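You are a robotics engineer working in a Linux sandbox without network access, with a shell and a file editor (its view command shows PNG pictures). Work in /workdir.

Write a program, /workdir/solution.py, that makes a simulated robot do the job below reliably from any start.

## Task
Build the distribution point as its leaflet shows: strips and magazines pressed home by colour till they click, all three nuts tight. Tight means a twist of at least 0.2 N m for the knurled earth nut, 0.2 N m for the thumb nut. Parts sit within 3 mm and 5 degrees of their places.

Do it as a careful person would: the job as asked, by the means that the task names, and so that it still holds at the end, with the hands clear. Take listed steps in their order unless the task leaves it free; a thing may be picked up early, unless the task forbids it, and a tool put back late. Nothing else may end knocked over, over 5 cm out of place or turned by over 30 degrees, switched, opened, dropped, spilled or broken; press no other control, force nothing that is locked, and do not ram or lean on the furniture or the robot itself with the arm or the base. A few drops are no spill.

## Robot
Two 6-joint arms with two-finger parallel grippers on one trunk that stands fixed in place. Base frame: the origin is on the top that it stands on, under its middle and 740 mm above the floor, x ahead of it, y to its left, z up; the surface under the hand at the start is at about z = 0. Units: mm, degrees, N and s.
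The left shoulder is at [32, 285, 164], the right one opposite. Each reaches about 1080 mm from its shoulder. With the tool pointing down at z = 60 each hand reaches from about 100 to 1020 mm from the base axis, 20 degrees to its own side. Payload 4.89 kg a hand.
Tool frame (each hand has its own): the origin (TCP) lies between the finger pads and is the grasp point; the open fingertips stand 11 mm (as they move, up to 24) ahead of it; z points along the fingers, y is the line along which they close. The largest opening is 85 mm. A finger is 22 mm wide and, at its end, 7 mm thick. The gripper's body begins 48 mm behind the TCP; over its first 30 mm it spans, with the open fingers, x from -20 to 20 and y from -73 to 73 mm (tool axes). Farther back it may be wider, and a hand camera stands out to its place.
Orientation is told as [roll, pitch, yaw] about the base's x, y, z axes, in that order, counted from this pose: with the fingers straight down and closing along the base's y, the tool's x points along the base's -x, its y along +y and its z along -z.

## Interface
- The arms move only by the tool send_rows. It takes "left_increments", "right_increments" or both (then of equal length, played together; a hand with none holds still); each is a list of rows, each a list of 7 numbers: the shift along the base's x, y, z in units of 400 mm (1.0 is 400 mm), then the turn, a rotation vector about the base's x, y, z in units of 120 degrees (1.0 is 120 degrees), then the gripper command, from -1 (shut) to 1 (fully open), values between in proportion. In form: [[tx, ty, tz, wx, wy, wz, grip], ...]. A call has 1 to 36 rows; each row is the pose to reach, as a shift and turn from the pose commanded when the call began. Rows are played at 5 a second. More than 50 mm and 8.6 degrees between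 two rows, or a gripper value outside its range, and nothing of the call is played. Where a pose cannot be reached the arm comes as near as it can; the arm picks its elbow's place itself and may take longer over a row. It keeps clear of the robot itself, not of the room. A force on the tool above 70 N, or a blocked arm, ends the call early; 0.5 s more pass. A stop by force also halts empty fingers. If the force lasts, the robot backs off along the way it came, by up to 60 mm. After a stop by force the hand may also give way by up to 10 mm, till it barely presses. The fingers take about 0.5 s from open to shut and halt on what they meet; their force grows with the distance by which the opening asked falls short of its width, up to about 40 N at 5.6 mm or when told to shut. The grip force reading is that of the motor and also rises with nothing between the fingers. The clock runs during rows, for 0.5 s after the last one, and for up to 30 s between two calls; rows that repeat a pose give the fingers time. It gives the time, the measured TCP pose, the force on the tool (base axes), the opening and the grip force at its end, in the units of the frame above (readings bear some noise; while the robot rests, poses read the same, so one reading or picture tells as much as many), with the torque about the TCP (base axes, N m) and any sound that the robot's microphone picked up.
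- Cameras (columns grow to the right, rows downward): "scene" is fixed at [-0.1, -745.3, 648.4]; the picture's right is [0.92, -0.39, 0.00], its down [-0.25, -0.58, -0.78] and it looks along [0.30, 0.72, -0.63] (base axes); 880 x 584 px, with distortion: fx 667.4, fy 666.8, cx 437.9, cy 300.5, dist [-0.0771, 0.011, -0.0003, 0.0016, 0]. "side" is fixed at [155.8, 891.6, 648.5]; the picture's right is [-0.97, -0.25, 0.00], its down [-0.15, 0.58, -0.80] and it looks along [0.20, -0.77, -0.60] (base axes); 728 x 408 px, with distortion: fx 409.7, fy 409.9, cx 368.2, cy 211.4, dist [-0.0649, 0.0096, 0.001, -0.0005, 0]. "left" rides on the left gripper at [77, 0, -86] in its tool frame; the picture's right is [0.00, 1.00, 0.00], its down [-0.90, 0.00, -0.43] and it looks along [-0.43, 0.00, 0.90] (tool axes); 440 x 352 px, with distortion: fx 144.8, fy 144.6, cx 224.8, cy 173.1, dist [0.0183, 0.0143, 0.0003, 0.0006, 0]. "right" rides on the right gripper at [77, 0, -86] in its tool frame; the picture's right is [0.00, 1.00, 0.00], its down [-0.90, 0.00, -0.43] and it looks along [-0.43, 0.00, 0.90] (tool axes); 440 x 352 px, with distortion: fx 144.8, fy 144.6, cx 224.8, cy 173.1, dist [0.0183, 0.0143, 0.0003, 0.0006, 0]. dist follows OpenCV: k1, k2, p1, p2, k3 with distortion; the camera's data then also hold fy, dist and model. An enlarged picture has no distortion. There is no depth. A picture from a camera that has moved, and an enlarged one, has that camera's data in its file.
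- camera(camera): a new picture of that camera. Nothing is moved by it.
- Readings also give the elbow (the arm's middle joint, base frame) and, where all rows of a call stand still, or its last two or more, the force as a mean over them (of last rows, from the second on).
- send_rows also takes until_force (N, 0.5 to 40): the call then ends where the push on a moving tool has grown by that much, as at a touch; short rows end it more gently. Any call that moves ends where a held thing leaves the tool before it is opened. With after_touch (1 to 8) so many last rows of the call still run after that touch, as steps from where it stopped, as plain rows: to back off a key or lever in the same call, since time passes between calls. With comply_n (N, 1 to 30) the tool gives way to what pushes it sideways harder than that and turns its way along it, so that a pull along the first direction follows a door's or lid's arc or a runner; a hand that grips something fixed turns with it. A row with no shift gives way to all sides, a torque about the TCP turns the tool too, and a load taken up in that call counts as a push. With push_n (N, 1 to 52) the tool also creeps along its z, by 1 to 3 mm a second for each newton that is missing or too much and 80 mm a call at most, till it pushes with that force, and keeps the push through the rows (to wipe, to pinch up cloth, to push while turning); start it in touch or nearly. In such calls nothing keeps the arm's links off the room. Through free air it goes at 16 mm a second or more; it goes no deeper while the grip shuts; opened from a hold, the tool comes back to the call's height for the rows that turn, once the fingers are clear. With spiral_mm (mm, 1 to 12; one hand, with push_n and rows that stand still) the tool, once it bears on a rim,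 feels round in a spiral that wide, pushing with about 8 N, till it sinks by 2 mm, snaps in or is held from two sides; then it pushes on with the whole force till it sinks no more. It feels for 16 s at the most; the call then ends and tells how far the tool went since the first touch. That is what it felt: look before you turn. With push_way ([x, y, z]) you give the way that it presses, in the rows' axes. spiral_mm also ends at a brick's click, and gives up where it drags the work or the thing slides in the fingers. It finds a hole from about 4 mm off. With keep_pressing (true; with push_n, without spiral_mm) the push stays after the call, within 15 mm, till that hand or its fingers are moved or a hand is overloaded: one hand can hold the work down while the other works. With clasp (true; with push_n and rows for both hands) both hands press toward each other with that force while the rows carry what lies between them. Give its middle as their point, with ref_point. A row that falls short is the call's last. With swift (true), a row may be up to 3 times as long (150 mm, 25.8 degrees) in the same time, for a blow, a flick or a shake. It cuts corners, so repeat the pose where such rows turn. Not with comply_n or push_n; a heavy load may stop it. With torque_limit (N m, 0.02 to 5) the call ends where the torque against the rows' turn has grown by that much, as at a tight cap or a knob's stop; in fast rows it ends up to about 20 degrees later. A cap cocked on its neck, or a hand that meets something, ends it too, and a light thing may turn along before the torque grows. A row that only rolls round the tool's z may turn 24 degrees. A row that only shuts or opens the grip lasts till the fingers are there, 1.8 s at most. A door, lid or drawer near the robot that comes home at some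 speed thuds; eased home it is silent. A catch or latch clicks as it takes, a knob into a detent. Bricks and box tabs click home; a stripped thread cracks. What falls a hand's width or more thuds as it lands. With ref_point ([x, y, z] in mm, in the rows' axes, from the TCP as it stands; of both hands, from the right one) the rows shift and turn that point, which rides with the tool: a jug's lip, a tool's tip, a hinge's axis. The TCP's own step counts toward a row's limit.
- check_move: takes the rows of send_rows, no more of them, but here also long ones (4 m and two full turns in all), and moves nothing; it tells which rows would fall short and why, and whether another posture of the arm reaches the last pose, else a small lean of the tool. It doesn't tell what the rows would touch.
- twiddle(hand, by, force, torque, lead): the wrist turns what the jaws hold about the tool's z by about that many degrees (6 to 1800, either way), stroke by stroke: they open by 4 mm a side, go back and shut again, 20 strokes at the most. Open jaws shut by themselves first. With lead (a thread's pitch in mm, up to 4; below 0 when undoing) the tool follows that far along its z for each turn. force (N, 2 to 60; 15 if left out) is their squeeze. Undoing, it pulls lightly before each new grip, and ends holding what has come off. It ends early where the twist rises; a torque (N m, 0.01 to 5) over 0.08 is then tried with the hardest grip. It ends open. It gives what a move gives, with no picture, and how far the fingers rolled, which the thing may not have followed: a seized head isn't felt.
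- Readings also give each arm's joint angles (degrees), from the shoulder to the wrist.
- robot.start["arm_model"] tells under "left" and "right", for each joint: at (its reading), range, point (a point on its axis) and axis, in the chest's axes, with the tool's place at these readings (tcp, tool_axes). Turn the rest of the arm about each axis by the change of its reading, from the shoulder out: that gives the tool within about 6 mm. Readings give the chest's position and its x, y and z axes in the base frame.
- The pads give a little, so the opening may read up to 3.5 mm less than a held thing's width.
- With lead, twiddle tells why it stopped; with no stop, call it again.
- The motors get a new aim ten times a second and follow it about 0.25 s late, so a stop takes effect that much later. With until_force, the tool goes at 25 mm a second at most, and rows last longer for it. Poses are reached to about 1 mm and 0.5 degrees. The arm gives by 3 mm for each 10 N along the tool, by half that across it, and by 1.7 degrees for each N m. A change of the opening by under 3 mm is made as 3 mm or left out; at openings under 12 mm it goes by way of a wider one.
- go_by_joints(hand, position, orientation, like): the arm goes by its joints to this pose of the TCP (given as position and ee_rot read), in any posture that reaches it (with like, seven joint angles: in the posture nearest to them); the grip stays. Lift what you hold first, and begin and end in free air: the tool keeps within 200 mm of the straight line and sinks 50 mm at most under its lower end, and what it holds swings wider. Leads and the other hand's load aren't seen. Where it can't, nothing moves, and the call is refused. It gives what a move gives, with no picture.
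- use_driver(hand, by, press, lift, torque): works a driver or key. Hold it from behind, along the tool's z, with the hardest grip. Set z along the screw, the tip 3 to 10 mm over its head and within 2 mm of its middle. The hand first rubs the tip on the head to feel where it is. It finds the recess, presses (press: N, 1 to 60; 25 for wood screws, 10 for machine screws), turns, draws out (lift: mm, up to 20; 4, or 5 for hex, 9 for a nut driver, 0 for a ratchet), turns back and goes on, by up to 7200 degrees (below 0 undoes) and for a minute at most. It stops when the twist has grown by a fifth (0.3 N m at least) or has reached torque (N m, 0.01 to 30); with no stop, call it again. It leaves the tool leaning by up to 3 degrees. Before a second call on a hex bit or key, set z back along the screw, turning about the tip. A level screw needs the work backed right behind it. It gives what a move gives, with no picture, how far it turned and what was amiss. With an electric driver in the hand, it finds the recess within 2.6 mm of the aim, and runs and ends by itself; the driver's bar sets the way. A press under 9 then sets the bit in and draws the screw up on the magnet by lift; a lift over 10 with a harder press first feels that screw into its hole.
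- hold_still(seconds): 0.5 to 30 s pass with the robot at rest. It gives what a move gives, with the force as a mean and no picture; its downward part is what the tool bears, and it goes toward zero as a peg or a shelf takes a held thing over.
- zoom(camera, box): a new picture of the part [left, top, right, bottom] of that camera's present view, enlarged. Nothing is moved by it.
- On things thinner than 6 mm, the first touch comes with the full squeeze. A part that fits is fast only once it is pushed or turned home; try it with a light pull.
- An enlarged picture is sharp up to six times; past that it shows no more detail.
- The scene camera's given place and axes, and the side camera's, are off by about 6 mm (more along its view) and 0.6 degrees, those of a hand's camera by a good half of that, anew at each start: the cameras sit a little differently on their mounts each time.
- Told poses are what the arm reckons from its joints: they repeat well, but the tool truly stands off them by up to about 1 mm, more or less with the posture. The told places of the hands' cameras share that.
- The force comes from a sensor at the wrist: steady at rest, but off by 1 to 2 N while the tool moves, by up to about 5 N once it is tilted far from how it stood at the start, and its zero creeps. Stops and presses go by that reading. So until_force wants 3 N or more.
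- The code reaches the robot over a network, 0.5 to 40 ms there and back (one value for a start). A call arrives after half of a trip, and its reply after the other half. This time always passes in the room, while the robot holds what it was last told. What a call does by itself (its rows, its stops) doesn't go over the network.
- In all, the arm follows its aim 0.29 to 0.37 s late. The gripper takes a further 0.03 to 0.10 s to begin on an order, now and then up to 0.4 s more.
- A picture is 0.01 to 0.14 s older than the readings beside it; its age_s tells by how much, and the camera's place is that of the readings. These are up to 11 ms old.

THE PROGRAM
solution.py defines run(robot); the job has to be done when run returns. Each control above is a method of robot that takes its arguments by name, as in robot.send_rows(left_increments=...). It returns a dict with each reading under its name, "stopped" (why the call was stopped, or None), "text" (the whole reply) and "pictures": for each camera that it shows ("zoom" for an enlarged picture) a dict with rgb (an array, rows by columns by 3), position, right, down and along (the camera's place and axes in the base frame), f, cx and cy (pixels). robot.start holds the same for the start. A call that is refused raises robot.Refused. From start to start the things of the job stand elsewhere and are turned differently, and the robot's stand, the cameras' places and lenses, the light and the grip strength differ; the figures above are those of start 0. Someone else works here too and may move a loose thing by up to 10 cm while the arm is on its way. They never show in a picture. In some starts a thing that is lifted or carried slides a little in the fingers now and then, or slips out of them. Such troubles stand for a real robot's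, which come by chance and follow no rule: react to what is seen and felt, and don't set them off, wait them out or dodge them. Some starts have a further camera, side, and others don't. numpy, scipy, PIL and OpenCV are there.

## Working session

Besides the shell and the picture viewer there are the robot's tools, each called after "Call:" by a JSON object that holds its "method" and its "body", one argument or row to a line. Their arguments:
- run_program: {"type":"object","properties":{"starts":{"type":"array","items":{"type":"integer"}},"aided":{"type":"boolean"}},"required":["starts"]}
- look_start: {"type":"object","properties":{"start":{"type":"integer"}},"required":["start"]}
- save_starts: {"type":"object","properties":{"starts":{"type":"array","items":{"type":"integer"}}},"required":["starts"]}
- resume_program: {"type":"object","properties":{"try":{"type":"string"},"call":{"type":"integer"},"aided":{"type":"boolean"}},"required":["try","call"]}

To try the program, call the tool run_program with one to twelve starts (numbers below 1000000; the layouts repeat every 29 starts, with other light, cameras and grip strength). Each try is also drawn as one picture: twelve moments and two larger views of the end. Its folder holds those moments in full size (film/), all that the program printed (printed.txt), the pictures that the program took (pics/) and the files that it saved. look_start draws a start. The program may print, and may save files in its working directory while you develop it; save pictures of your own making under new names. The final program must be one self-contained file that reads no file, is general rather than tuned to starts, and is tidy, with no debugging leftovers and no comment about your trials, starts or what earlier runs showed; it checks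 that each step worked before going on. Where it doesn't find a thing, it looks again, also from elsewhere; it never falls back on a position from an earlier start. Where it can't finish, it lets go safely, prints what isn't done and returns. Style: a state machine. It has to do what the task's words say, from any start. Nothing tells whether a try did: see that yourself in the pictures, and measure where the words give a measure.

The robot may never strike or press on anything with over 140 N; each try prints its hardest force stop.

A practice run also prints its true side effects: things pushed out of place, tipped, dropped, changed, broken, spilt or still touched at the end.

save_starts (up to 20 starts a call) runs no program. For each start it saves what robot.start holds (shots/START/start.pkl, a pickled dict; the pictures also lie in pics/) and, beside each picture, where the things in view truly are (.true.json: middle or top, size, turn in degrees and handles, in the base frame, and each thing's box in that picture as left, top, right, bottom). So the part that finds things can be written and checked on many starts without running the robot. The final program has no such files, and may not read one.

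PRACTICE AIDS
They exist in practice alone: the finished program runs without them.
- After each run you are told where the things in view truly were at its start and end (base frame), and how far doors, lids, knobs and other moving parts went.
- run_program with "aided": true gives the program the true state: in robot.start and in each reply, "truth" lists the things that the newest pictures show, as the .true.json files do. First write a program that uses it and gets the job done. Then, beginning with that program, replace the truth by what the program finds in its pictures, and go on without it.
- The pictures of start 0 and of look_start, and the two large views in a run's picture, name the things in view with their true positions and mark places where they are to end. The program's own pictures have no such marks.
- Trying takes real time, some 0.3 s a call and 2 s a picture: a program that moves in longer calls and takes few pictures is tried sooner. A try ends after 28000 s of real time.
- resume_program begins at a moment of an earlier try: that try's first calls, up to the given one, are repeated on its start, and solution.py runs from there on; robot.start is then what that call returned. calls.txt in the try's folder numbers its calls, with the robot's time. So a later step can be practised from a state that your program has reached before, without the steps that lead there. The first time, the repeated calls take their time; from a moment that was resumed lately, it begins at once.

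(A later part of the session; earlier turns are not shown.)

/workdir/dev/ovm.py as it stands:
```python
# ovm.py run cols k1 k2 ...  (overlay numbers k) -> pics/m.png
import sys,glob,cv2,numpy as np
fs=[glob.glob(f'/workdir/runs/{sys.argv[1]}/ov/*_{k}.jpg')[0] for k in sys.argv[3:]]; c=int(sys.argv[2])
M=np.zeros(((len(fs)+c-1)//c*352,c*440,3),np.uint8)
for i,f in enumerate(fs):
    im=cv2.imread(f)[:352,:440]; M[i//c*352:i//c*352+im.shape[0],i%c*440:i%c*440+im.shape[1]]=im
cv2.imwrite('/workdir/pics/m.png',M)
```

Call:
{"method": "run_program", "body": {
  "starts": [23,25,27,28]
}}

```text
start 23: the program ran to its end; ended at 489 s after 385 calls; force stops 0; side effects: none; picture: runs/022_start23/film.png
truly, at the start (base frame, mm): distribution case middle [317.0, 98.0, 49.0], turned -77.0 degrees; cable grommet middle [473.0, 203.0, 10.0], turned 53.0 degrees; cable grommet middle [276.0, -54.0, 10.0], turned -4.0 degrees; earth bar middle [458.0, -253.0, 6.0], turned 23.0 degrees; case cover middle [298.0, 361.0, 38.0], turned 88.0 degrees; terminal strip middle [408.0, -107.0, 16.0], turned -68.0 degrees; arrester magazine middle [425.0, -334.0, 11.0], turned -25.0 degrees; terminal strip middle [140.0, -48.0, 16.0], turned -108.0 degrees; arrester magazine middle [224.0, -262.0, 14.0], turned 5.0 degrees; terminal strip middle [264.0, -150.0, 16.0], turned -62.0 degrees; arrester magazine middle [235.0, -367.0, 11.0], turned -36.0 degrees; knurled earth nut middle [486.0, -67.0, 8.0], turned 30.0 degrees; thumb nut middle [492.0, 153.0, 8.0], turned 86.0 degrees; thumb nut middle [471.0, -1.0, 8.0], turned 164.0 degrees; distribution point leaflet middle [626.0, 95.0, 133.0], turned -92.0 degrees
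truly, at the end (base frame, mm): distribution case middle [317.0, 98.0, 49.0], turned -77.0 degrees; cable grommet middle [243.0, 12.0, 24.0], turned -173.0 degrees; cable grommet middle [276.0, -54.0, 10.0], turned -4.0 degrees; earth bar middle [259.0, 85.0, 28.0], turned 103.0 degrees; case cover middle [298.0, 361.0, 38.0], turned 88.0 degrees; terminal strip middle [379.0, 113.0, 38.0], turned -77.0 degrees; arrester magazine middle [379.0, 113.0, 57.0], turned 103.0 degrees; terminal strip middle [342.0, 104.0, 38.0], turned -77.0 degrees; arrester magazine middle [224.0, -262.0, 14.0], turned 5.0 degrees; terminal strip middle [305.0, 95.0, 38.0], turned -77.0 degrees; arrester magazine middle [305.0, 95.0, 57.0], turned 103.0 degrees; knurled earth nut middle [520.0, -67.0, 8.0], turned 30.0 degrees; thumb nut middle [492.0, 153.0, 8.0], turned 86.0 degrees; thumb nut middle [471.0, -1.0, 8.0], turned 164.0 degrees; scrap tray middle [385.0, 585.0, 13.0], turned -93.0 degrees
truly, parts that move: white kit box lid flap turns from 90 (shut) to 0 (open) degrees: 0 at the start, 0 to 0 on the way, 0 at the end; white kit box right lid wing turns from 90 (shut) to 0 (open) degrees: 0 at the start, 0 to 0 on the way, 0 at the end
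[t=200 call=167 drag] green strip: the green strip is not where it was
end t 488.5 calls 385

start 25: the program ran to its end; ended at 1151 s after 773 calls; force stops 0; side effects: none; picture: runs/022_start25/film.png
truly, at the start (base frame, mm): distribution case middle [330.0, -35.0, 49.0], turned -90.0 degrees; cable grommet middle [444.0, 103.0, 10.0], turned -23.0 degrees; cable grommet middle [257.0, -491.0, 10.0], turned -165.0 degrees; earth bar middle [547.0, -296.0, 6.0], turned 20.0 degrees; case cover middle [160.0, 203.0, 38.0], turned -8.0 degrees; terminal strip middle [401.0, -256.0, 10.0], turned -2.0 degrees; arrester magazine middle [306.0, -392.0, 14.0], turned -10.0 degrees; terminal strip middle [151.0, -114.0, 10.0], turned 121.0 degrees; arrester magazine middle [305.0, -340.0, 14.0], turned 1.0 degrees; terminal strip middle [305.0, -224.0, 16.0], turned -95.0 degrees; arrester magazine middle [429.0, -461.0, 14.0], turned 15.0 degrees; knurled earth nut middle [478.0, -132.0, 8.0], turned 167.0 degrees; thumb nut middle [485.0, 21.0, 8.0], turned -7.0 degrees; thumb nut middle [474.0, -47.0, 8.0], turned -142.0 degrees; distribution point leaflet middle [629.0, -1.0, 133.0], turned -90.0 degrees
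truly, at the end (base frame, mm): distribution case middle [331.0, -35.0, 49.0], turned -90.0 degrees; cable grommet middle [180.0, -1.0, 8.0], turned 0.0 degrees; cable grommet middle [239.0, 30.0, 22.0], turned 91.0 degrees; earth bar middle [270.0, -94.0, 21.0], turned -91.0 degrees; case cover middle [160.0, 203.0, 38.0], turned -8.0 degrees; terminal strip middle [401.0, -256.0, 10.0], turned -2.0 degrees; arrester magazine middle [306.0, -392.0, 14.0], turned -10.0 degrees; terminal strip middle [149.0, -116.0, 10.0], turned 123.0 degrees; arrester magazine middle [305.0, -340.0, 14.0], turned 1.0 degrees; terminal strip middle [305.0, -224.0, 16.0], turned -95.0 degrees; arrester magazine middle [429.0, -461.0, 14.0], turned 15.0 degrees; knurled earth nut middle [313.0, -30.0, 13.0], turned 131.0 degrees; thumb nut middle [485.0, 21.0, 8.0], turned -7.0 degrees; thumb nut middle [474.0, -47.0, 8.0], turned -142.0 degrees; scrap tray middle [385.0, 485.0, 13.0], turned -93.0 degrees; knurled cover nut middle [299.0, 725.0, 70.0], turned -90.0 degrees
truly, parts that move: white kit box lid flap turns from 90 (shut) to 0 (open) degrees: 0 at the start, 0 to 0 on the way, 0 at the end; white kit box right lid wing turns from 90 (shut) to 0 (open) degrees: 0 at the start, 0 to 0 on the way, 0 at the end
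[t=82 call=98 carry] earth bar: TEST DROP case
[t=139 call=136 approach] earth bar: no free way was found for the left arm
[t=141 call=143 approach] earth bar: no free way was found for the left arm
[t=142 call=150 approach] earth bar: no free way was found for the left arm
[t=144 call=157 approach] earth bar: no free way was found for the left arm
[t=146 call=164 approach] earth bar: no free way was found for the left arm
[t=147 call=171 approach] earth bar: no free way was found for the left arm
[t=149 call=178 approach] earth bar: no free way was found for the left arm
[t=150 call=185 approach] earth bar: no free way was found for the left arm
[t=152 call=192 approach] earth bar: no free way was found for the left arm
[t=170 call=201 grip] earth bar: the open fingers met something
not done: earth bar, earth nut, first grommet, second grommet
[t=201 call=221 carry] earth nut: TEST DROP case
[t=323 call=297 drag] earth nut: the earth nut is not where it was
[t=388 call=339 drag] earth nut: the earth nut is not where it was
not done: earth nut, first grommet, second grommet
[t=503 call=411 carry] first grommet: TEST DROP case
[t=562 call=441 drag] first grommet: the first grommet is not where it was
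[t=625 call=478 drag] first grommet: the first grommet is not where it was
[t=694 call=511 drag] first grommet: the first grommet is not where it was
[t=760 call=544 drag] first grommet: the first grommet is not where it was
not done: first grommet, second grommet
[t=893 call=618 carry] second grommet: TEST DROP case
[t=948 call=649 approach] second grommet: the second grommet is not where it was
[t=1015 call=683 grip] second grommet: the second grommet is not where it was
[t=1072 call=718 grip] second grommet: the second grommet is not where it was
end t 1151.2 calls 773

start 27: the program ran to its end; ended at 993 s after 608 calls; force stops 0; side effects: none; picture: runs/022_start27/film.png
truly, at the start (base frame, mm): distribution case middle [206.0, 112.0, 49.0], turned -94.0 degrees; cable grommet middle [418.0, 10.0, 10.0], turned -67.0 degrees; cable grommet middle [318.0, -310.0, 10.0], turned 111.0 degrees; earth bar middle [40.0, -167.0, 6.0], turned 3.0 degrees; case cover middle [325.0, 391.0, 38.0], turned 4.0 degrees; terminal strip middle [300.0, -81.0, 16.0], turned -89.0 degrees; arrester magazine middle [231.0, -249.0, 14.0], turned 4.0 degrees; terminal strip middle [118.0, -114.0, 10.0], turned 88.0 degrees; arrester magazine middle [228.0, -197.0, 14.0], turned 6.0 degrees; terminal strip middle [224.0, -95.0, 16.0], turned -107.0 degrees; arrester magazine middle [309.0, -433.0, 11.0], turned 26.0 degrees; knurled earth nut middle [369.0, -92.0, 8.0], turned 32.0 degrees; thumb nut middle [367.0, 255.0, 8.0], turned 122.0 degrees; thumb nut middle [364.0, 134.0, 8.0], turned 88.0 degrees; distribution point leaflet middle [577.0, 127.0, 133.0], turned -93.0 degrees
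truly, at the end (base frame, mm): distribution case middle [206.0, 112.0, 49.0], turned -94.0 degrees; cable grommet middle [418.0, 10.0, 10.0], turned -67.0 degrees; cable grommet middle [318.0, -310.0, 10.0], turned 111.0 degrees; earth bar middle [40.0, -167.0, 6.0], turned 3.0 degrees; case cover middle [325.0, 391.0, 38.0], turned 4.0 degrees; terminal strip middle [300.0, -81.0, 16.0], turned -89.0 degrees; arrester magazine middle [231.0, -249.0, 14.0], turned 4.0 degrees; arrester magazine middle [220.0, -119.0, 14.0], turned -90.0 degrees; terminal strip middle [194.0, 113.0, 38.0], turned -94.0 degrees; arrester magazine middle [194.0, 113.0, 57.0], turned 87.0 degrees; knurled earth nut middle [369.0, -92.0, 8.0], turned 32.0 degrees; thumb nut middle [367.0, 255.0, 8.0], turned 122.0 degrees; thumb nut middle [364.0, 134.0, 8.0], turned 88.0 degrees
truly, parts that move: white kit box lid flap turns from 90 (shut) to 0 (open) degrees: 0 at the start, 0 to 0 on the way, 0 at the end; white kit box right lid wing turns from 90 (shut) to 0 (open) degrees: 0 at the start, 0 to 0 on the way, 0 at the end; white kit box right back ear turns from 90 (shut) to 0 (open) degrees: 0 at the start, 0 to 0 on the way, 0 at the end
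[t=82 call=94 carry] green strip: TEST DROP case
[t=93 call=116 drag] green strip: no way to grip or shift it was found
[t=251 call=186 grip] orange strip: the open fingers met something
[t=274 call=199 grip] orange strip: the fingers shut to 32.0 mm, which is not its width
[t=289 call=211 grip] orange strip: the open fingers met something
[t=313 call=224 grip] orange strip: the fingers shut to 32.0 mm, which is not its width
[t=328 call=237 grip] orange strip: the orange strip is not where it was
[t=367 call=260 grip] orange strip: the open fingers met something
[t=381 call=270 grip] orange strip: the open fingers met something
[t=403 call=280 grip] orange strip: the open fingers met something
[t=415 call=288 grip] orange strip: the open fingers met something
[t=436 call=298 grip] orange strip: the open fingers met something
not done: orange strip, green magazine, orange magazine
[t=477 call=321 hand_over] green magazine: TEST DROP case
[t=539 call=347 approach] green magazine: the green magazine is not where it was
[t=607 call=386 grip] green magazine: the fingers shut to 17.2 mm, which is not its width
[t=729 call=464 carry] orange magazine: TEST DROP case
[t=812 call=495 grip] orange magazine: the open fingers met something
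[t=855 call=523 press] orange magazine: it did not go home, and is -13.2 mm over its seat
[t=874 call=538 press] orange magazine: it did not go home, and is -12.8 mm over its seat
[t=944 call=577 press] orange magazine: it did not go home, and is -11.9 mm over its seat
[t=966 call=595 press] orange magazine: it did not go home, and is -11.7 mm over its seat
not done: orange magazine
end t 993.0 calls 608

start 28: the program ran to its end; ended at 939 s after 669 calls; force stops 0; side effects: dp nut on the floor; picture: runs/022_start28/film.png
truly, at the start (base frame, mm): distribution case middle [301.0, -45.0, 49.0], turned 179.0 degrees; cable grommet middle [473.0, -228.0, 10.0], turned 173.0 degrees; cable grommet middle [530.0, -301.0, 10.0], turned -136.0 degrees; earth bar middle [455.0, -391.0, 6.0], turned 139.0 degrees; case cover middle [244.0, 214.0, 38.0], turned 149.0 degrees; terminal strip middle [413.0, -224.0, 16.0], turned -105.0 degrees; arrester magazine middle [349.0, -405.0, 14.0], turned -2.0 degrees; terminal strip middle [123.0, -252.0, 10.0], turned 70.0 degrees; arrester magazine middle [244.0, -316.0, 11.0], turned 67.0 degrees; terminal strip middle [333.0, -261.0, 16.0], turned -115.0 degrees; arrester magazine middle [277.0, -516.0, 11.0], turned 76.0 degrees; knurled earth nut middle [481.0, -174.0, 8.0], turned -79.0 degrees; thumb nut middle [472.0, 29.0, 8.0], turned 97.0 degrees; thumb nut middle [468.0, -70.0, 8.0], turned 113.0 degrees; distribution point leaflet middle [616.0, 43.0, 133.0], turned -88.0 degrees
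truly, at the end (base frame, mm): distribution case middle [301.0, -44.0, 49.0], turned 179.0 degrees; cable grommet middle [473.0, -228.0, 10.0], turned 173.0 degrees; cable grommet middle [530.0, -301.0, 10.0], turned -136.0 degrees; earth bar middle [455.0, -391.0, 6.0], turned 139.0 degrees; case cover middle [290.0, -124.0, 68.0], turned 176.0 degrees; terminal strip middle [413.0, -224.0, 16.0], turned -105.0 degrees; arrester magazine middle [349.0, -405.0, 14.0], turned -2.0 degrees; terminal strip middle [123.0, -252.0, 10.0], turned 70.0 degrees; arrester magazine middle [244.0, -316.0, 11.0], turned 67.0 degrees; terminal strip middle [332.0, -276.0, 16.0], turned -117.0 degrees; arrester magazine middle [277.0, -516.0, 11.0], turned 76.0 degrees; knurled earth nut middle [481.0, -174.0, 8.0], turned -79.0 degrees; thumb nut middle [-766.0, 144.0, -727.0], turned 154.0 degrees; thumb nut middle [340.0, 160.0, 8.0], turned 14.0 degrees; white kit box right back ear middle [267.0, -941.0, 1.0], turned to 0.0 degrees (shut 90.0, open 0.0); white kit box right lid wing middle [259.0, -820.0, 1.0], turned to 0.0 degrees (shut 90.0, open 0.0)
truly, parts that move: white kit box lid flap turns from 90 (shut) to 0 (open) degrees: 0 at the start, 0 to 0 on the way, 0 at the end; white kit box lid turns from 90 (shut) to 0 (open) degrees: 0 at the start, 0 to 0 on the way, 0 at the end; white kit box right lid wing turns from 90 (shut) to 0 (open) degrees: 0 at the start, 0 to 0 on the way, 0 at the end; white kit box left lid wing turns from 90 (shut) to 0 (open) degrees: 0 at the start, 0 to 0 on the way, 0 at the end; white kit box right back ear turns from 90 (shut) to 0 (open) degrees: 0 at the start, 0 to 0 on the way, 0 at the end
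[t=87 call=105 carry] cover: TEST DROP case
the cover was not found
not done: cover, first thumb nut, second thumb nut
[t=457 call=326 carry] first thumb nut: TEST DROP case
[t=518 call=368 press] first thumb nut: it stays 17.6 mm over its seat
[t=549 call=382 press] first thumb nut: it stays 17.9 mm over its seat
[t=580 call=396 press] first thumb nut: it stays 17.3 mm over its seat
[t=650 call=429 press] first thumb nut: it stays 15.7 mm over its seat
[t=681 call=443 press] first thumb nut: it stays 15.2 mm over its seat
not done: first thumb nut, second thumb nut
the second thumb nut was not found
not done: second thumb nut
end t 939.3 calls 669
```

```bash
cd /workdir/dev; python3 sl.py 022_start23 | awk '/STATE approach first grommet/{c=1} /STATE approach green strip/{c=0} c' | cut -c1-190; python3 sl.py 022_start23 | grep -E "drag|sink|TROUBLE" | cut -c1-170
```

```text
STATE approach first grommet right t=126 call=120 way=None
STATE drag first grommet right t=126 call=120 way=None
see 123_52 lying first grommet q=0.94 like=0.93/1.0 d=[-2.2 2.6 0.2 0 0 -0.1] at=[473.5 204.2 0.2] yaw=52.7 up=[0 0 1] px=4.0 cpu=0.2
see 129_53 lying first grommet q=0.62 like=0.73/1.0 d=[-3.8 1.1 0.1 -0.1 0 2.9] at=[494.6 233.7 0.1] yaw=55.6 up=[0 0 1] px=4.0 cpu=0.1
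STATE approach first grommet right t=141 call=129 way=None
see 132_54 lying first grommet q=0.68 like=0.77/1.0 d=[0 0.1 0.1 -0.1 0 0.4] at=[494.5 233.8 0.1] yaw=56.0 up=[0 0 1] px=4.3 cpu=0.1
STATE grip first grommet right t=142 call=132 way=(0,31)
see 135_55 lying first grommet q=0.72 like=0.85/1.0 d=[-0.6 -0.2 0 0 0 -1.3] at=[494.3 233.2 -0] yaw=54.8 up=[0 0 1] px=5.9 cpu=0.1
see 138_56 learn_hold first grommet q=0.79 like=0.00/0.0 d=[-0.6 0 -0.4 0.3 -0.1 -0.9] at=[494.5 232.9 0.5] yaw=56.1 up=[0 0 1] px=4.6 cpu=0.0
see 140_57 hold first grommet* q=0.83 like=0.00/0.0 d=[-0.1 0 0.1 0 0 0] at=[495.0 233.5 70.2] yaw=56.1 up=[0 0 1] px=4.6 cpu=0.0
STATE carry first grommet right t=151 call=140 way=(0,31) hold=[-0.6 0 -0.3 0.3 -0.1 -0.8]
see 143_58 lying case q=0.90 like=0.86/0.7 d=[-0.2 0.2 1.4 0.1 0.2 -0] at=[317.2 99.3 1.4] yaw=-76.8 up=[0 0 1] px=1.0 cpu=0.5
see 144_59 hold first grommet* q=0.84 like=0.00/0.0 d=[0 0 0.1 0 -0.1 0.2] at=[242.1 14.8 120.5] yaw=102.8 up=[0 0 1] px=4.6 cpu=0.0
STATE line_up first grommet right t=155 call=144 way=(0,31) hold=[-0.6 0 -0.3 0.3 -0.2 -0.6]
see 147_60 hold first grommet* q=0.82 like=0.00/0.0 d=[0 0 0 0 -0.1 0.2] at=[242.1 14.9 46.7] yaw=103.1 up=[0 0 1] px=4.6 cpu=0.0
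see 148_61 seat case q=1.00 like=0.00/0.0 d=[0.6 -0.6 0 -0.1 0 0.1] at=[316.7 98.7 1.3] yaw=-76.7 up=[0 0 1] px=3.0 cpu=0.1
STATE press first grommet right t=160 call=149 way=(0,31) hold=[-0.6 0 -0.3 0.3 -0.3 -0.4]
sink 6.0 -> height 14.14 side [0.7 -0.1]
sink 12.0 -> height 14.14 side [0.8 -0]
sink 18 -> height -5.86 side [-0.2 3.7]
height -5.86
STATE release first grommet right t=171 call=153 way=(0,31) hold=[-0.6 0 -0.3 0.3 -0.3 -0.4]
STATE check first grommet right t=177 call=156 way=(0,31)
see 157_62 lying case q=0.91 like=0.87/0.7 d=[-0.4 0.6 1.4 0.2 0.2 -0.1] at=[317.3 99.3 1.4] yaw=-76.8 up=[0 0 1] px=1.0 cpu=0.6
see 158_63 seated first grommet q=0.68 like=0.78/0.9 d=[-2.7 -0.1 0.3 -0.2 0 -0.4] at=[241.8 17.6 13] yaw=-77.2 up=[0 0 1] px=4.3 cpu=0.2
STATE drag earth bar right t=59 call=75 way=None
sink 6.0 -> height -0.15 side [0.6 0.4]
sink 10.0 -> height -0.55 side [0.5 0.6]
STATE drag earth nut right t=108 call=111 way=None
STATE drag first grommet right t=126 call=120 way=None
sink 6.0 -> height 14.14 side [0.7 -0.1]
sink 12.0 -> height 14.14 side [0.8 -0]
sink 18 -> height -5.86 side [-0.2 3.7]
STATE drag green strip right t=177 call=158 way=None
TROUBLE in drag: the green strip is not where it was
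sink 6.0 -> height 1.61 side [0.6 -1]
sink 32 -> height 0.41 side [0.2 -0.8] SNAP
sink 6.0 -> height 2.31 side [0.7 -0.9]
sink 32 -> height 1.11 side [0.5 -0.5] SNAP
sink 6.0 -> height 1.16 side [0.4 -0.5]
sink 32 -> height 0.16 side [-0.1 -0.3] SNAP
STATE drag green magazine left t=340 call=286 way=None
sink 6.0 -> height 1.04 side [0.2 -0.5]
sink 32 -> height -0.26 side [0.4 -0.6] SNAP
sink 6.0 -> height 9.04 side [0.7 -0.2]
sink 12.0 -> height 2.14 side [0.8 -0.1]
sink 32 -> height 0.94 side [0.1 0] SNAP
```

```bash
cd /workdir/dev; python3 ovm.py 022_start23 4 52 53 54 55 56 60 61 63; python3 sl.py 022_start23 124 129 all | cut -c1-260;  python3 sl.py 022_start23 150 155 all | cut -c1-260
```

```text
#124 R {right: 4r [-0.2,-0.1,-46.4,-0.1,0.1,0.2,-1]} -> t131.0; p[477.2,204.4,66.3]; r[0.1,0.4,52.6]; F[0.4,-0.4,0.5]; M[0.05,0.06,0.02]; w0.0; ff29.6;
#125 R {right: 13r [0,0,-35,0,0,0,-1],until_force: 6.0} -> t133.7; p[477.1,204.5,43.3]; r[0.1,0.4,52.6]; F[-0.4,-0.2,1]; M[0.01,-0.04,0]; w0.0; ff29.8;  STOP 11 (right hand): FORCE;
#126 R {right: 8r [24.2,31.8,0,0,0,0,-1],push_n: 6.0} -> t135.9; p[501,236.1,43.3]; r[0.1,0.4,52.6]; F[-0.2,-0.3,0.8]; M[0.03,-0.04,0]; w0.0; ff30.1;
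#127 R {right: 13r [0.2,0.2,35,0,0,0,-1],until_force: 12.0} -> t139.2; p[501.4,235.9,78.7]; r[0.1,0.4,52.6]; F[0.1,0,0.2]; M[0.01,0.02,-0.02]; w0.0; ff29.4;
#128 R {right: 4r [0.2,0.2,35,0,0,0,-1]} -> t140.6; p[501.4,236.1,113.5]; r[0.1,0.4,52.6]; F[-0.3,-0.7,0]; M[0.11,-0.03,-0.01]; w0.0; ff29.8;
see 129_53 lying first grommet q=0.62 like=0.73/1.0 d=[-3.8 1.1 0.1 -0.1 0 2.9] at=[494.6 233.7 0.1] yaw=55.6 up=[0 0 1] px=4.0 cpu=0.1
STATE approach first grommet right t=141 call=129 way=None
#150 R {right: 15r [0,0,-40.1,0,0,0,-1],until_force: 6.0} -> t162.5; p[242.9,13.4,54.3]; r[0.5,0,102.7]; F[0.6,0.6,0.9]; M[-0.04,0.06,0.01]; w15.3; ff36.8;  STOP 9 (right hand): FORCE;
sink 6.0 -> height 14.14 side [0.7 -0.1]
#151 R {right: 9r [0,0,-22.3,0,0,0,-1],until_force: 12.0} -> t163.7; p[243,13.5,54.3]; r[0.5,0,102.7]; F[0.8,0.5,1.9]; M[-0.07,0.07,0]; w15.3; ff36.5;  STOP 4 (right hand): FORCE;
sink 12.0 -> height 14.14 side [0.8 -0]
#152 R {right: 2r [0,0,0,0,0,0,-1],push_n: 10,spiral_mm: 3} -> t169.8; p[241.9,17,34.4]; r[0.3,0.2,102.6]; mF[0.43,-0.34,6.56]; M[0,0.02,0.01]; w15.3; ff37.0;  the right tool went since the first touch: [-1.2,3.7,-20]; STOP 2 (right hand): it sank and bears ag
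#153 R {right: 3r [0,0,-4.5,0,0,0,-1],until_force: 18} -> t171.1; p[242,17.2,34.3]; r[0.3,0.2,102.6]; F[-1.5,-2.4,11.9]; M[0,0.03,0]; w15.3; ff36.6;
sink 18 -> height -5.86 side [-0.2 3.7]
height -5.86
STATE release first grommet right t=171 call=153 way=(0,31) hold=[-0.6 0 -0.3 0.3 -0.3 -0.4]
#154 R {right: 1r [0,0,0,0,0,0,-0.5]} -> t172.6; p[242,17.2,34.3]; r[0.3,0.1,102.6]; mF[0.39,-0.32,1.08]; M[0,0.05,0.02]; w23.7; ff0.0;
#155 R {right: 13r [0.2,0.2,35,0,0,0,-0.5],until_force: 12.0} -> t175.8; p[241.7,17.2,64.7]; r[0.3,0.1,102.6]; F[-0.3,-0.1,-0.7]; M[0.01,-0.04,-0.01]; w23.7; ff0.0;
```

View /workdir/pics/m.png

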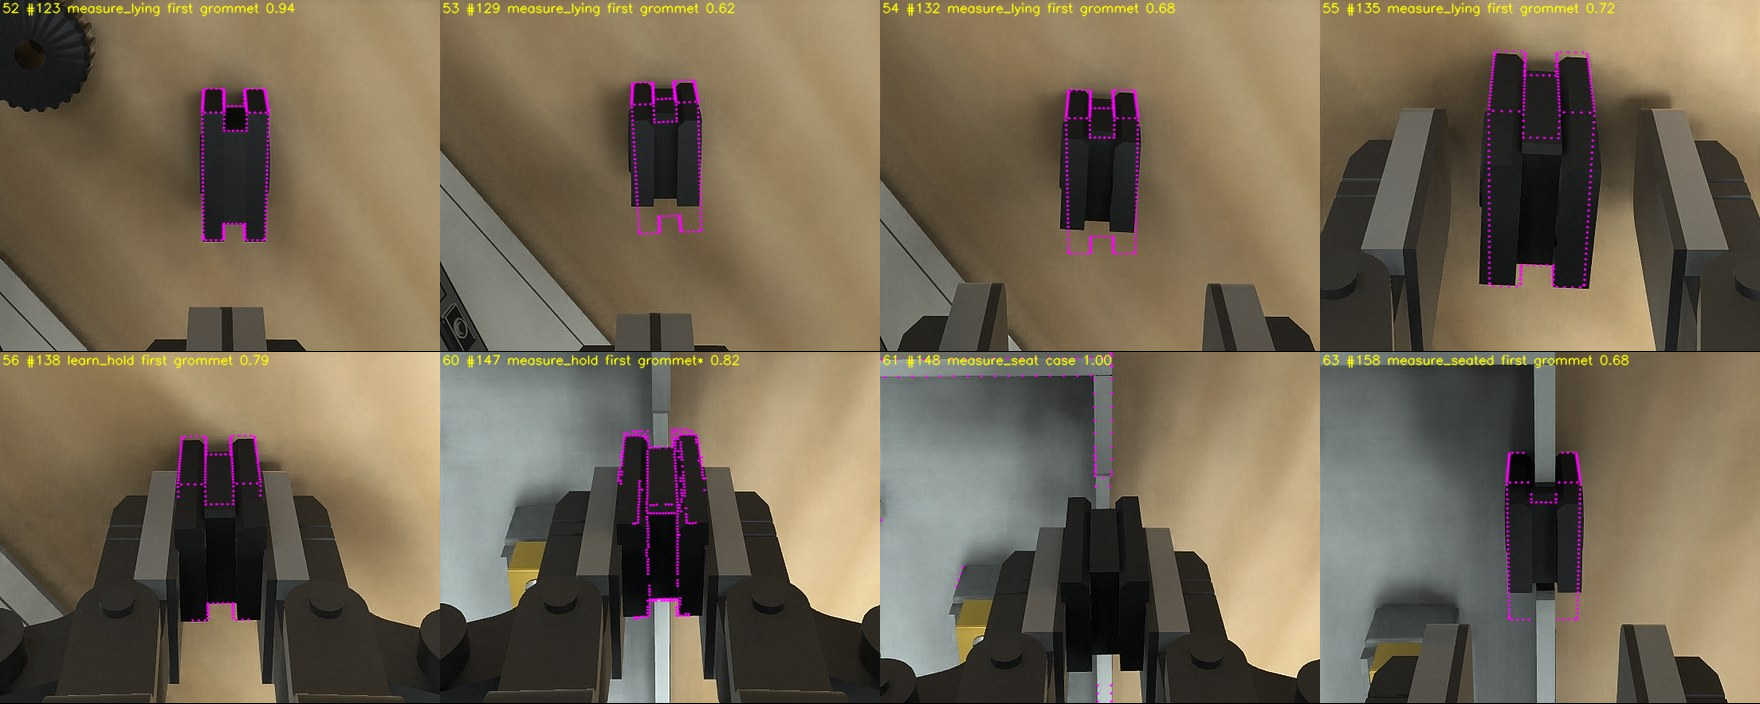

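```bash
cd /workdir/dev; python3 sl.py 022_start25 98 411 | grep -v "identify.*\(strip\|magazine\|thumb\|cover\|grommet\)\|STATE recover" | awk '!(/rummage/ && $6<"q=0.5")' | sed -e 's/ cpu=.*//; s/ like=[^ ]*//' | cut -c1-150 | head -70; grep -A1 "^#13[0-6] " ../runs/022_start25/log.txt | cut -c1-330 | head -8
```

```text
TROUBLE in carry: TEST DROP case
STATE find earth bar right t=83 call=99 way=(0,30)
see 114_44 identify earth bar~ q=0.23 d=[9.7 7.8 0 0.0 0 -6.5] at=[474.7 -124.5 0] yaw=-6.5 up=[0 0 1] px=2.0
see 115_45 identify earth bar~ q=0.27 d=[5.2 7.3 0 0 0 6.9] at=[458.9 -122.3 0] yaw=149.4 up=[0 0 1] px=2.0
see 116_46 identify earth bar~ q=0.29 d=[0.3 -2.8 12.1 -179.7 -10.2 -0] at=[501.7 -122.0 12.1] yaw=36.5 up=[0 0 -1] px=2.0
see 117_47 identify earth bar~ q=0.21 d=[3.5 0 0.0 0 0 -2.2] at=[476.1 -109.0 0] yaw=110.3 up=[0 0 1] px=2.0
see 118_48 identify earth nut~ q=0.85 d=[-1.9 1.5 -0.1 0 0 2.9] at=[480.6 -130.7 -0.1] yaw=2.9 up=[0 0 1] px=2.0
see 118_49 identify earth bar~ q=0.25 d=[5.8 5.2 0 0.0 0 -3.7] at=[488.3 -127.0 0] yaw=-3.7 up=[0 0 1] px=1.9
see 121_52 rummage earth bar~ q=0.69 d=[0.1 -0.1 -28.7 -169.1 -0.8 -32.5] at=[271.0 -93.4 27] yaw=89.2 up=[0.3 -0.1 -0.9] px=2.7
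see 121_53 rummage earth bar~ q=0.79 d=[-0.4 -0.6 -1.3 -7.4 0.1 -3.9] at=[270.7 -93.9 25.8] yaw=88.0 up=[0.3 0 -1] px=2.7
FOUND case [332.9 -33.9 49] 0.91; earth bar [270.7 -92.1 20.1] 0.79; earth nut [480.6 -130.7 7.6] 0.85; first grommet [447.1 105.0 9.7] 0.92; second g
STATE approach earth bar right t=86 call=128 way=(0,30)
TROUBLE in approach: no free way was found for the left arm
STATE approach earth bar left t=141 call=137 way=(17,85)
TROUBLE in approach: no free way was found for the left arm
STATE approach earth bar left t=142 call=144 way=(11,85)
TROUBLE in approach: no free way was found for the left arm
STATE approach earth bar left t=144 call=151 way=(9,85)
TROUBLE in approach: no free way was found for the left arm
STATE approach earth bar left t=146 call=158 way=(17,85)
TROUBLE in approach: no free way was found for the left arm
STATE approach earth bar left t=147 call=165 way=(11,85)
TROUBLE in approach: no free way was found for the left arm
STATE approach earth bar left t=149 call=172 way=(9,85)
TROUBLE in approach: no free way was found for the left arm
STATE approach earth bar left t=150 call=179 way=(17,85)
TROUBLE in approach: no free way was found for the left arm
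STATE approach earth bar left t=152 call=186 way=(11,85)
TROUBLE in approach: no free way was found for the left arm
STATE approach earth bar left t=154 call=193 way=(9,85)
see 196_61 lying earth bar q=0.75 d=[2.1 1.7 0.1 -168.7 -0.2 -56.9] at=[269.0 -87.8 14.5] yaw=88.0 up=[0.3 0 0.9] px=3.1
STATE approach earth bar right t=159 call=196 way=(35,23)
see 199_62 lying earth bar q=0.74 d=[-1.4 -0.1 0.6 -1.6 -0.7 -0.7] at=[269.2 -89.2 15.2] yaw=87.9 up=[0.4 0 0.9] px=3.1
STATE grip earth bar right t=163 call=199 way=(45,30)
TROUBLE in grip: the open fingers met something
STATE give_up earth bar right t=175 call=204 way=(45,30)
STATE approach earth nut right t=176 call=205 way=None
see 208_63 lying earth nut q=0.80 d=[-1.6 0.6 0.1 0 0.1 -0] at=[478.9 -130.1 0.1] yaw=2.9 up=[0 0 1] px=3.9
STATE grip earth nut right t=182 call=208 way=(6,42)
see 211_64 lying earth nut q=0.81 d=[-0.2 -0.4 0.1 0 0.1 -0] at=[478.8 -130.5 0.1] yaw=2.9 up=[0 0 1] px=5.6
see 214_65 learn_hold earth nut q=0.69 d=[0.3 0 -0.1 -0.1 -0.1 -0] at=[478.9 -130.4 0] yaw=63.0 up=[0 0 1] px=5.1
see 216_66 hold earth nut* q=0.88 d=[0 0 0.0 0 0 -0] at=[478.6 -131.0 70.3] yaw=63.0 up=[0 0 1] px=5.1
STATE carry earth nut right t=192 call=216 way=(6,42) hold=[0.3 0 0 -0.1 -0.2 -60]
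TROUBLE in carry: TEST DROP case
STATE find earth nut right t=202 call=222 way=(6,42)
see 237_75 rummage earth nut~ q=0.66 d=[0.1 3.4 -31.2 -12.5 -146.6 82.3] at=[397.2 -37.8 24.1] yaw=153.5 up=[0 -0.8 -0.5] px=2.3
see 237_76 rummage earth nut~ q=0.78 d=[0 -1.6 -6.7 50.2 -24.8 -15.1] at=[397.9 -45.6 15.5] yaw=153.0 up=[0 0 -1] px=2.3
see 238_77 rummage earth nut~ q=0.56 d=[2.1 9.4 -26.0 -72.7 -79.5 50.1] at=[280.5 -102.8 22.4] yaw=87.8 up=[0 -1.0 0] px=2.7
see 238_78 rummage earth nut~ q=0.54 d=[-0.2 -3.6 0.3 -5.8 2.5 2.7] at=[280.9 -103.0 38.8] yaw=90.4 up=[-0.1 -1.0 0.1] px=2.8
see 239_79 rummage earth nut~ q=0.55 d=[-0.7 -8.0 11.5 67.5 61.8 78.2] at=[263.9 -77.2 62.5] yaw=89.0 up=[0 1.0 -0] px=3.1
see 239_80 rummage earth nut~ q=0.52 d=[2.9 -1.4 -1.6 -3.7 2.2 0.3] at=[265.9 -81.1 43.4] yaw=89.3 up=[-0.1 1.0 -0.1] px=2.9
see 240_81 rummage earth nut~ q=0.55 d=[2.4 -2.8 -16.4 -72.3 -77.0 53.8] at=[281.2 -94.0 34] yaw=88.0 up=[0 -1.0 0] px=2.8
see 240_82 rummage earth nut~ q=0.57 d=[-0.5 -1.7 -0.2 2.8 2.3 1.9] at=[281.0 -94.5 39.6] yaw=89.3 up=[0 -1.0 0.1] px=2.8
FOUND case [332.9 -33.9 49] 0.91; earth nut [397.9 -45.6 7.8] 0.78 MISSING []
STATE approach earth nut right t=205 call=240 way=(6,42)
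STATE drag earth nut right t=205 call=240 way=None
see 243_83 lying earth nut q=0.75 d=[6.3 1.5 0 0.2 0 0] at=[391.6 -44.1 15.4] yaw=153.0 up=[0 0 -1] px=4.3
STATE approach earth nut right t=234 call=243 way=None
STATE drag earth nut right t=234 call=243 way=None
see 246_84 lying earth nut q=0.77 d=[-0.9 -0.1 0 0.1 -0.1 -0] at=[392.5 -44.4 15.4] yaw=153.0 up=[0 0 -1] px=4.4
see 252_85 lying earth nut q=0.79 d=[-8.3 -6.0 0.1 -0.1 0 -0] at=[332.7 -46.6 15.5] yaw=153.0 up=[0 0 -1] px=4.4
STATE approach earth nut right t=250 call=252 way=None
STATE drag earth nut right t=250 call=252 way=None
see 255_86 lying earth nut q=0.81 d=[0.4 0.3 0.1 -0.1 -0.1 -0] at=[332.2 -46.7 15.5] yaw=153.0 up=[0 0 -1] px=4.4
see 261_87 lying earth nut q=0.74 d=[-9.5 3.4 -0.1 0.2 0 0] at=[317.3 -20.5 15.3] yaw=153.0 up=[0 0 -1] px=4.4
STATE approach earth nut right t=264 call=261 way=None
STATE drag earth nut right t=264 call=261 way=None
see 264_88 lying earth nut q=0.77 d=[0 -0.2 0.1 0.1 -0.1 -0] at=[317.4 -20.3 15.5] yaw=153.0 up=[0 0 -1] px=4.4
see 270_89 lying earth nut q=0.75 d=[3.8 6.3 0 0.1 -0.1 -0] at=[344.7 -2.4 15.4] yaw=153.0 up=[0 0 -1] px=4.3
STATE approach earth nut right t=279 call=270 way=None
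#130 R send_rows {'right_increments': '14r [59.5, -421.1, 141.4, -0.2, 0.0, -34.9, 1.0]'} -> time_s: 139.2; position: [407.0, -499.2, 440.7]; ee_rot: [-0.1, -0.2, -35.2]; force: [0.1, 0.1, -0.6]; moment: [-0.02, 0.02, 0.0]; width: 85.0; finger_force: 0.0; joint angles: [-34.9, -19.9, 0.0, 92.3, 72.6, 90.1, 0.3]
#131 L check_move {'left_increments': '30r [-201.1, -631.1, -368.3, 75.8, 56.3, -198.9, 1.0]'} -> left hand would fall short: row 25, 26, 27, 28, 29, 30 (row 25: the arm would meet the robot's body; short by 4.0 mm and 0.0 degrees; another posture of the arm reaches the last pose)
#132 L check_move {'left_increments': '30r [-201.1, -631.1, -368.3, 75.8, 56.3, -198.9, 1.0]'} -> left hand would fall short: row 28, 29, 30 (row 28: the arm would meet the robot's body; short by 15.0 mm and 0.0 degrees; another posture of the arm reaches the last pose)
#133 L check_move {'left_increments': '30r [-201.1, -631.1, -368.3, 75.8, 56.3, -198.9, 1.0]'} -> left hand would fall short: row 28, 29, 30 (row 28: the arm would meet the robot's body; short by 31.0 mm and 0.0 degrees; another posture of the arm reaches the last pose)
#134 L check_move {'left_increments': '30r [-201.1, -631.1, -368.3, 75.8, 56.3, -198.9, 1.0]'} -> left hand would fall short: row 26, 27, 28, 29, 30 (row 26: the arm would meet the robot's body; short by 46.0 mm and 0.0 degrees; another posture of the arm reaches the last pose)
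#135 L check_move {'left_increments': '30r [-201.1, -631.1, -368.3, 75.8, 56.3, -198.9, 1.0]'} -> left hand would fall short: row 29, 30 (row 29: the arm would meet the robot's body; short by 66.0 mm and 0.0 degrees; another posture of the arm reaches the last pose)
#136 L check_move {'left_increments': '30r [-201.1, -631.1, -368.3, 75.8, 56.3, -198.9, 1.0]'} -> left hand would fall short: row 28, 29, 30 (row 28: the arm would meet the robot's body; short by 8.0 mm and 0.0 degrees; another posture of the arm reaches the last pose)
## TROUBLE in approach: no free way was found for the left arm
```

```bash
cd /workdir/dev; f() { python3 sl.py $1 $2 $3 | grep -v "identify\|STATE recover\|STATE find\|rummage\|STATE choose" | sed -e 's/ cpu=.*//; s/ like=[^ ]*//; s/ px=.*//; s/ d=\[[^]]*\]//; s/ hold=.*//' | cut -c1-130; }; f 022_start25 411 480 | head -14; echo ...; f 022_start25 618 773 | head -24; echo ======; f 022_start27 94 240 | head -40
```

```text
TROUBLE in carry: TEST DROP case
FOUND case [332.9 -33.9 49] 0.91; first grommet [343.2 -74.1 10] 0.62 MISSING []
STATE approach first grommet right t=506 call=432 way=(5,31)
STATE drag first grommet right t=506 call=432 way=None
see 435_161 lying first grommet q=0.60 at=[343.7 -73.5 19.3] yaw=11.1 up=[0 0 -1]
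see 441_162 lying first grommet q=0.06 at=[395.2 -27.7 19.2] yaw=-0.5 up=[0 0 -1]
TROUBLE in drag: the first grommet is not where it was
FOUND case [332.9 -33.9 49] 0.91; first grommet [343.4 -75.1 9.8] 0.79 MISSING []
STATE approach first grommet right t=568 call=466 way=None
STATE drag first grommet right t=568 call=466 way=None
see 469_189 lying first grommet q=0.58 at=[346.4 -72.4 0.1] yaw=10.4 up=[0 0 1]
STATE approach first grommet right t=608 call=469 way=None
STATE drag first grommet right t=608 call=469 way=None
see 472_190 lying first grommet q=0.55 at=[345.9 -72.4 0.2] yaw=10.4 up=[0 0 1]
...
TROUBLE in carry: TEST DROP case
FOUND case [332.9 -33.9 49] 0.91; second grommet [185.7 -0.6 28.4] 0.70 MISSING []
STATE approach second grommet left t=901 call=646 way=(36,31)
see 649_289 lying second grommet q=0.47 at=[178.9 3.2 9.1] yaw=2.6 up=[-0.2 0.2 1]
TROUBLE in approach: the second grommet is not where it was
FOUND case [332.9 -33.9 49] 0.91; second grommet [158.6 -68.6 7.5] 0.67 MISSING []
STATE approach second grommet right t=955 call=674 way=(0,31)
see 677_309 lying second grommet q=0.61 at=[152.1 -63.2 7.5] yaw=-126.2 up=[0 -1.0 -0]
STATE approach second grommet right t=1008 call=677 way=(17,28)
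see 680_310 lying second grommet q=0.64 at=[154.3 -61.2 7.4] yaw=-120.6 up=[0 -1.0 -0]
STATE grip second grommet right t=1009 call=680 way=(17,35)
see 683_311 lying second grommet q=0.53 at=[153.2 -62.2 7.4] yaw=-123.4 up=[0 -1.0 -0]
TROUBLE in grip: the second grommet is not where it was
FOUND case [332.9 -33.9 49] 0.91; second grommet [157.7 -74.3 7.6] 0.67 MISSING []
STATE approach second grommet right t=1026 call=710 way=(17,35)
see 715_326 lying second grommet q=0.67 at=[146.7 -68.9 7.4] yaw=53.6 up=[0 1.0 -0]
STATE grip second grommet left t=1066 call=715 way=(31,35)
see 718_327 lying second grommet q=0.45 at=[145.5 -68.1 7.5] yaw=55.1 up=[0 1.0 0]
TROUBLE in grip: the second grommet is not where it was
FOUND case [332.9 -33.9 49] 0.91; second grommet [159.8 -69.1 19.3] 0.83 MISSING []
STATE approach second grommet left t=1088 call=740 way=(31,35)
see 745_335 lying second grommet q=0.78 at=[154.7 -74.7 10.6] yaw=66.1 up=[-0.6 0.1 0.8]
STATE grip second grommet left t=1114 call=745 way=(35,31)
see 748_336 lying second grommet q=0.56 at=[155.1 -74.6 10.2] yaw=66.1 up=[-0.6 0.1 0.8]
======
TROUBLE in carry: TEST DROP case
FOUND case [206.8 111.2 48.5] 0.87; earth bar [40.6 -168.5 6.2] 0.84; earth nut [369.0 -93.3 7.7] 0.66; first grommet [420.8 7.7 9
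STATE approach green strip right t=93 call=116 way=(0,36)
STATE drag green strip right t=93 call=116 way=None
TROUBLE in drag: no way to grip or shift it was found
FOUND case [206.8 111.2 48.5] 0.87; green strip [232.4 91.7 22.4] 0.67 MISSING []
STATE approach green strip right t=144 call=130 way=None
see 133_66 lying green strip q=0.84 at=[234.2 111.6 19] yaw=145.6 up=[0 -1.0 0]
STATE approach green strip left t=184 call=133 way=(250,47)
see 136_67 lying green strip q=0.80 at=[235.6 109.2 13.3] yaw=145.7 up=[0 -1.0 -0]
STATE approach green strip left t=186 call=136 way=(250,47)
see 139_68 lying green strip q=0.78 at=[235.1 109.3 11.9] yaw=145.6 up=[0 -1.0 0]
STATE grip green strip left t=188 call=139 way=(250,47)
see 142_69 lying green strip q=0.78 at=[237.9 108.5 13.5] yaw=145.6 up=[0 -1.0 0]
see 145_70 learn_hold green strip q=0.66 at=[236.6 109.1 14.9] yaw=145.6 up=[0 -1.0 0]
see 147_71 hold green strip* q=0.84 at=[236.1 109.1 85] yaw=145.6 up=[0 -1.0 0]
STATE hand_over green strip left t=198 call=147 way=(250,47)
see 150_72 hold green strip* q=0.87 at=[260.2 0.6 250] yaw=-179.9 up=[0 -0.7 0.7]
see 153_73 offered green strip q=0.87 at=[257.5 0.3 248.3] yaw=-179.3 up=[0 -0.7 0.7]
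see 155_74 offered green strip q=0.86 at=[257.5 0.4 249] yaw=-179.1 up=[0 -0.7 0.7]
see 157_75 offered green strip q=0.76 at=[257.2 1.4 247.6] yaw=-178.9 up=[0 -0.7 0.7]
see 159_76 learn_hold green strip q=0.76 at=[257.2 1.7 247.6] yaw=-178.7 up=[0 -0.7 0.7]
see 163_77 hold green strip* q=0.91 at=[257.2 1.9 247.2] yaw=-178.8 up=[0 -0.7 0.7]
STATE carry green strip right t=218 call=163 way=(250,47) HOLD=[9.7 -0.2 28.9 -180.0 0 0.7]
see 168_78 lying case q=0.87 at=[205.9 111.3 0.7] yaw=-93.6 up=[0 0 1]
see 169_79 hold green strip* q=0.78 at=[194.0 111.0 120.7] yaw=86.5 up=[0 0 1]
STATE line_up green strip right t=227 call=169 way=(250,47) HOLD=[9.8 -0.2 28.8 -180.0 0.1 0.7]
see 172_80 hold green strip* q=0.75 at=[194.4 112.0 45.6] yaw=86.6 up=[0 0 1]
see 173_81 seat case q=0.94 at=[206.3 111.2 1.4] yaw=-93.6 up=[0 0 1]
STATE press green strip right t=232 call=174 way=(250,47) HOLD=[9.7 -0.2 28.8 -180.0 0.2 0.7]
sink 6.0 -> height 3.48 side [-0.4 0.5]
sink 32 -> height -2.32 side [-0.2 0.3] SNAP
height -2.32
STATE release green strip right t=236 call=176 way=(250,47) HOLD=[9.7 -0.2 28.8 -180.0 0.2 0.7]
STATE check green strip right t=242 call=179 way=(250,47)
see 180_82 lying case q=0.87 at=[206.0 111.1 0.9] yaw=-93.6 up=[0 0 1]
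see 181_83 seated green strip q=0.83 at=[194.4 112.1 22.5] yaw=-93.8 up=[0 0 1]
STATE approach orange strip right t=242 call=181 way=None
see 184_84 lying orange strip q=0.62 at=[112.8 -111.8 31.3] yaw=87.9 up=[0 0 -1]
STATE grip orange strip right t=246 call=184 way=(150,36)
```

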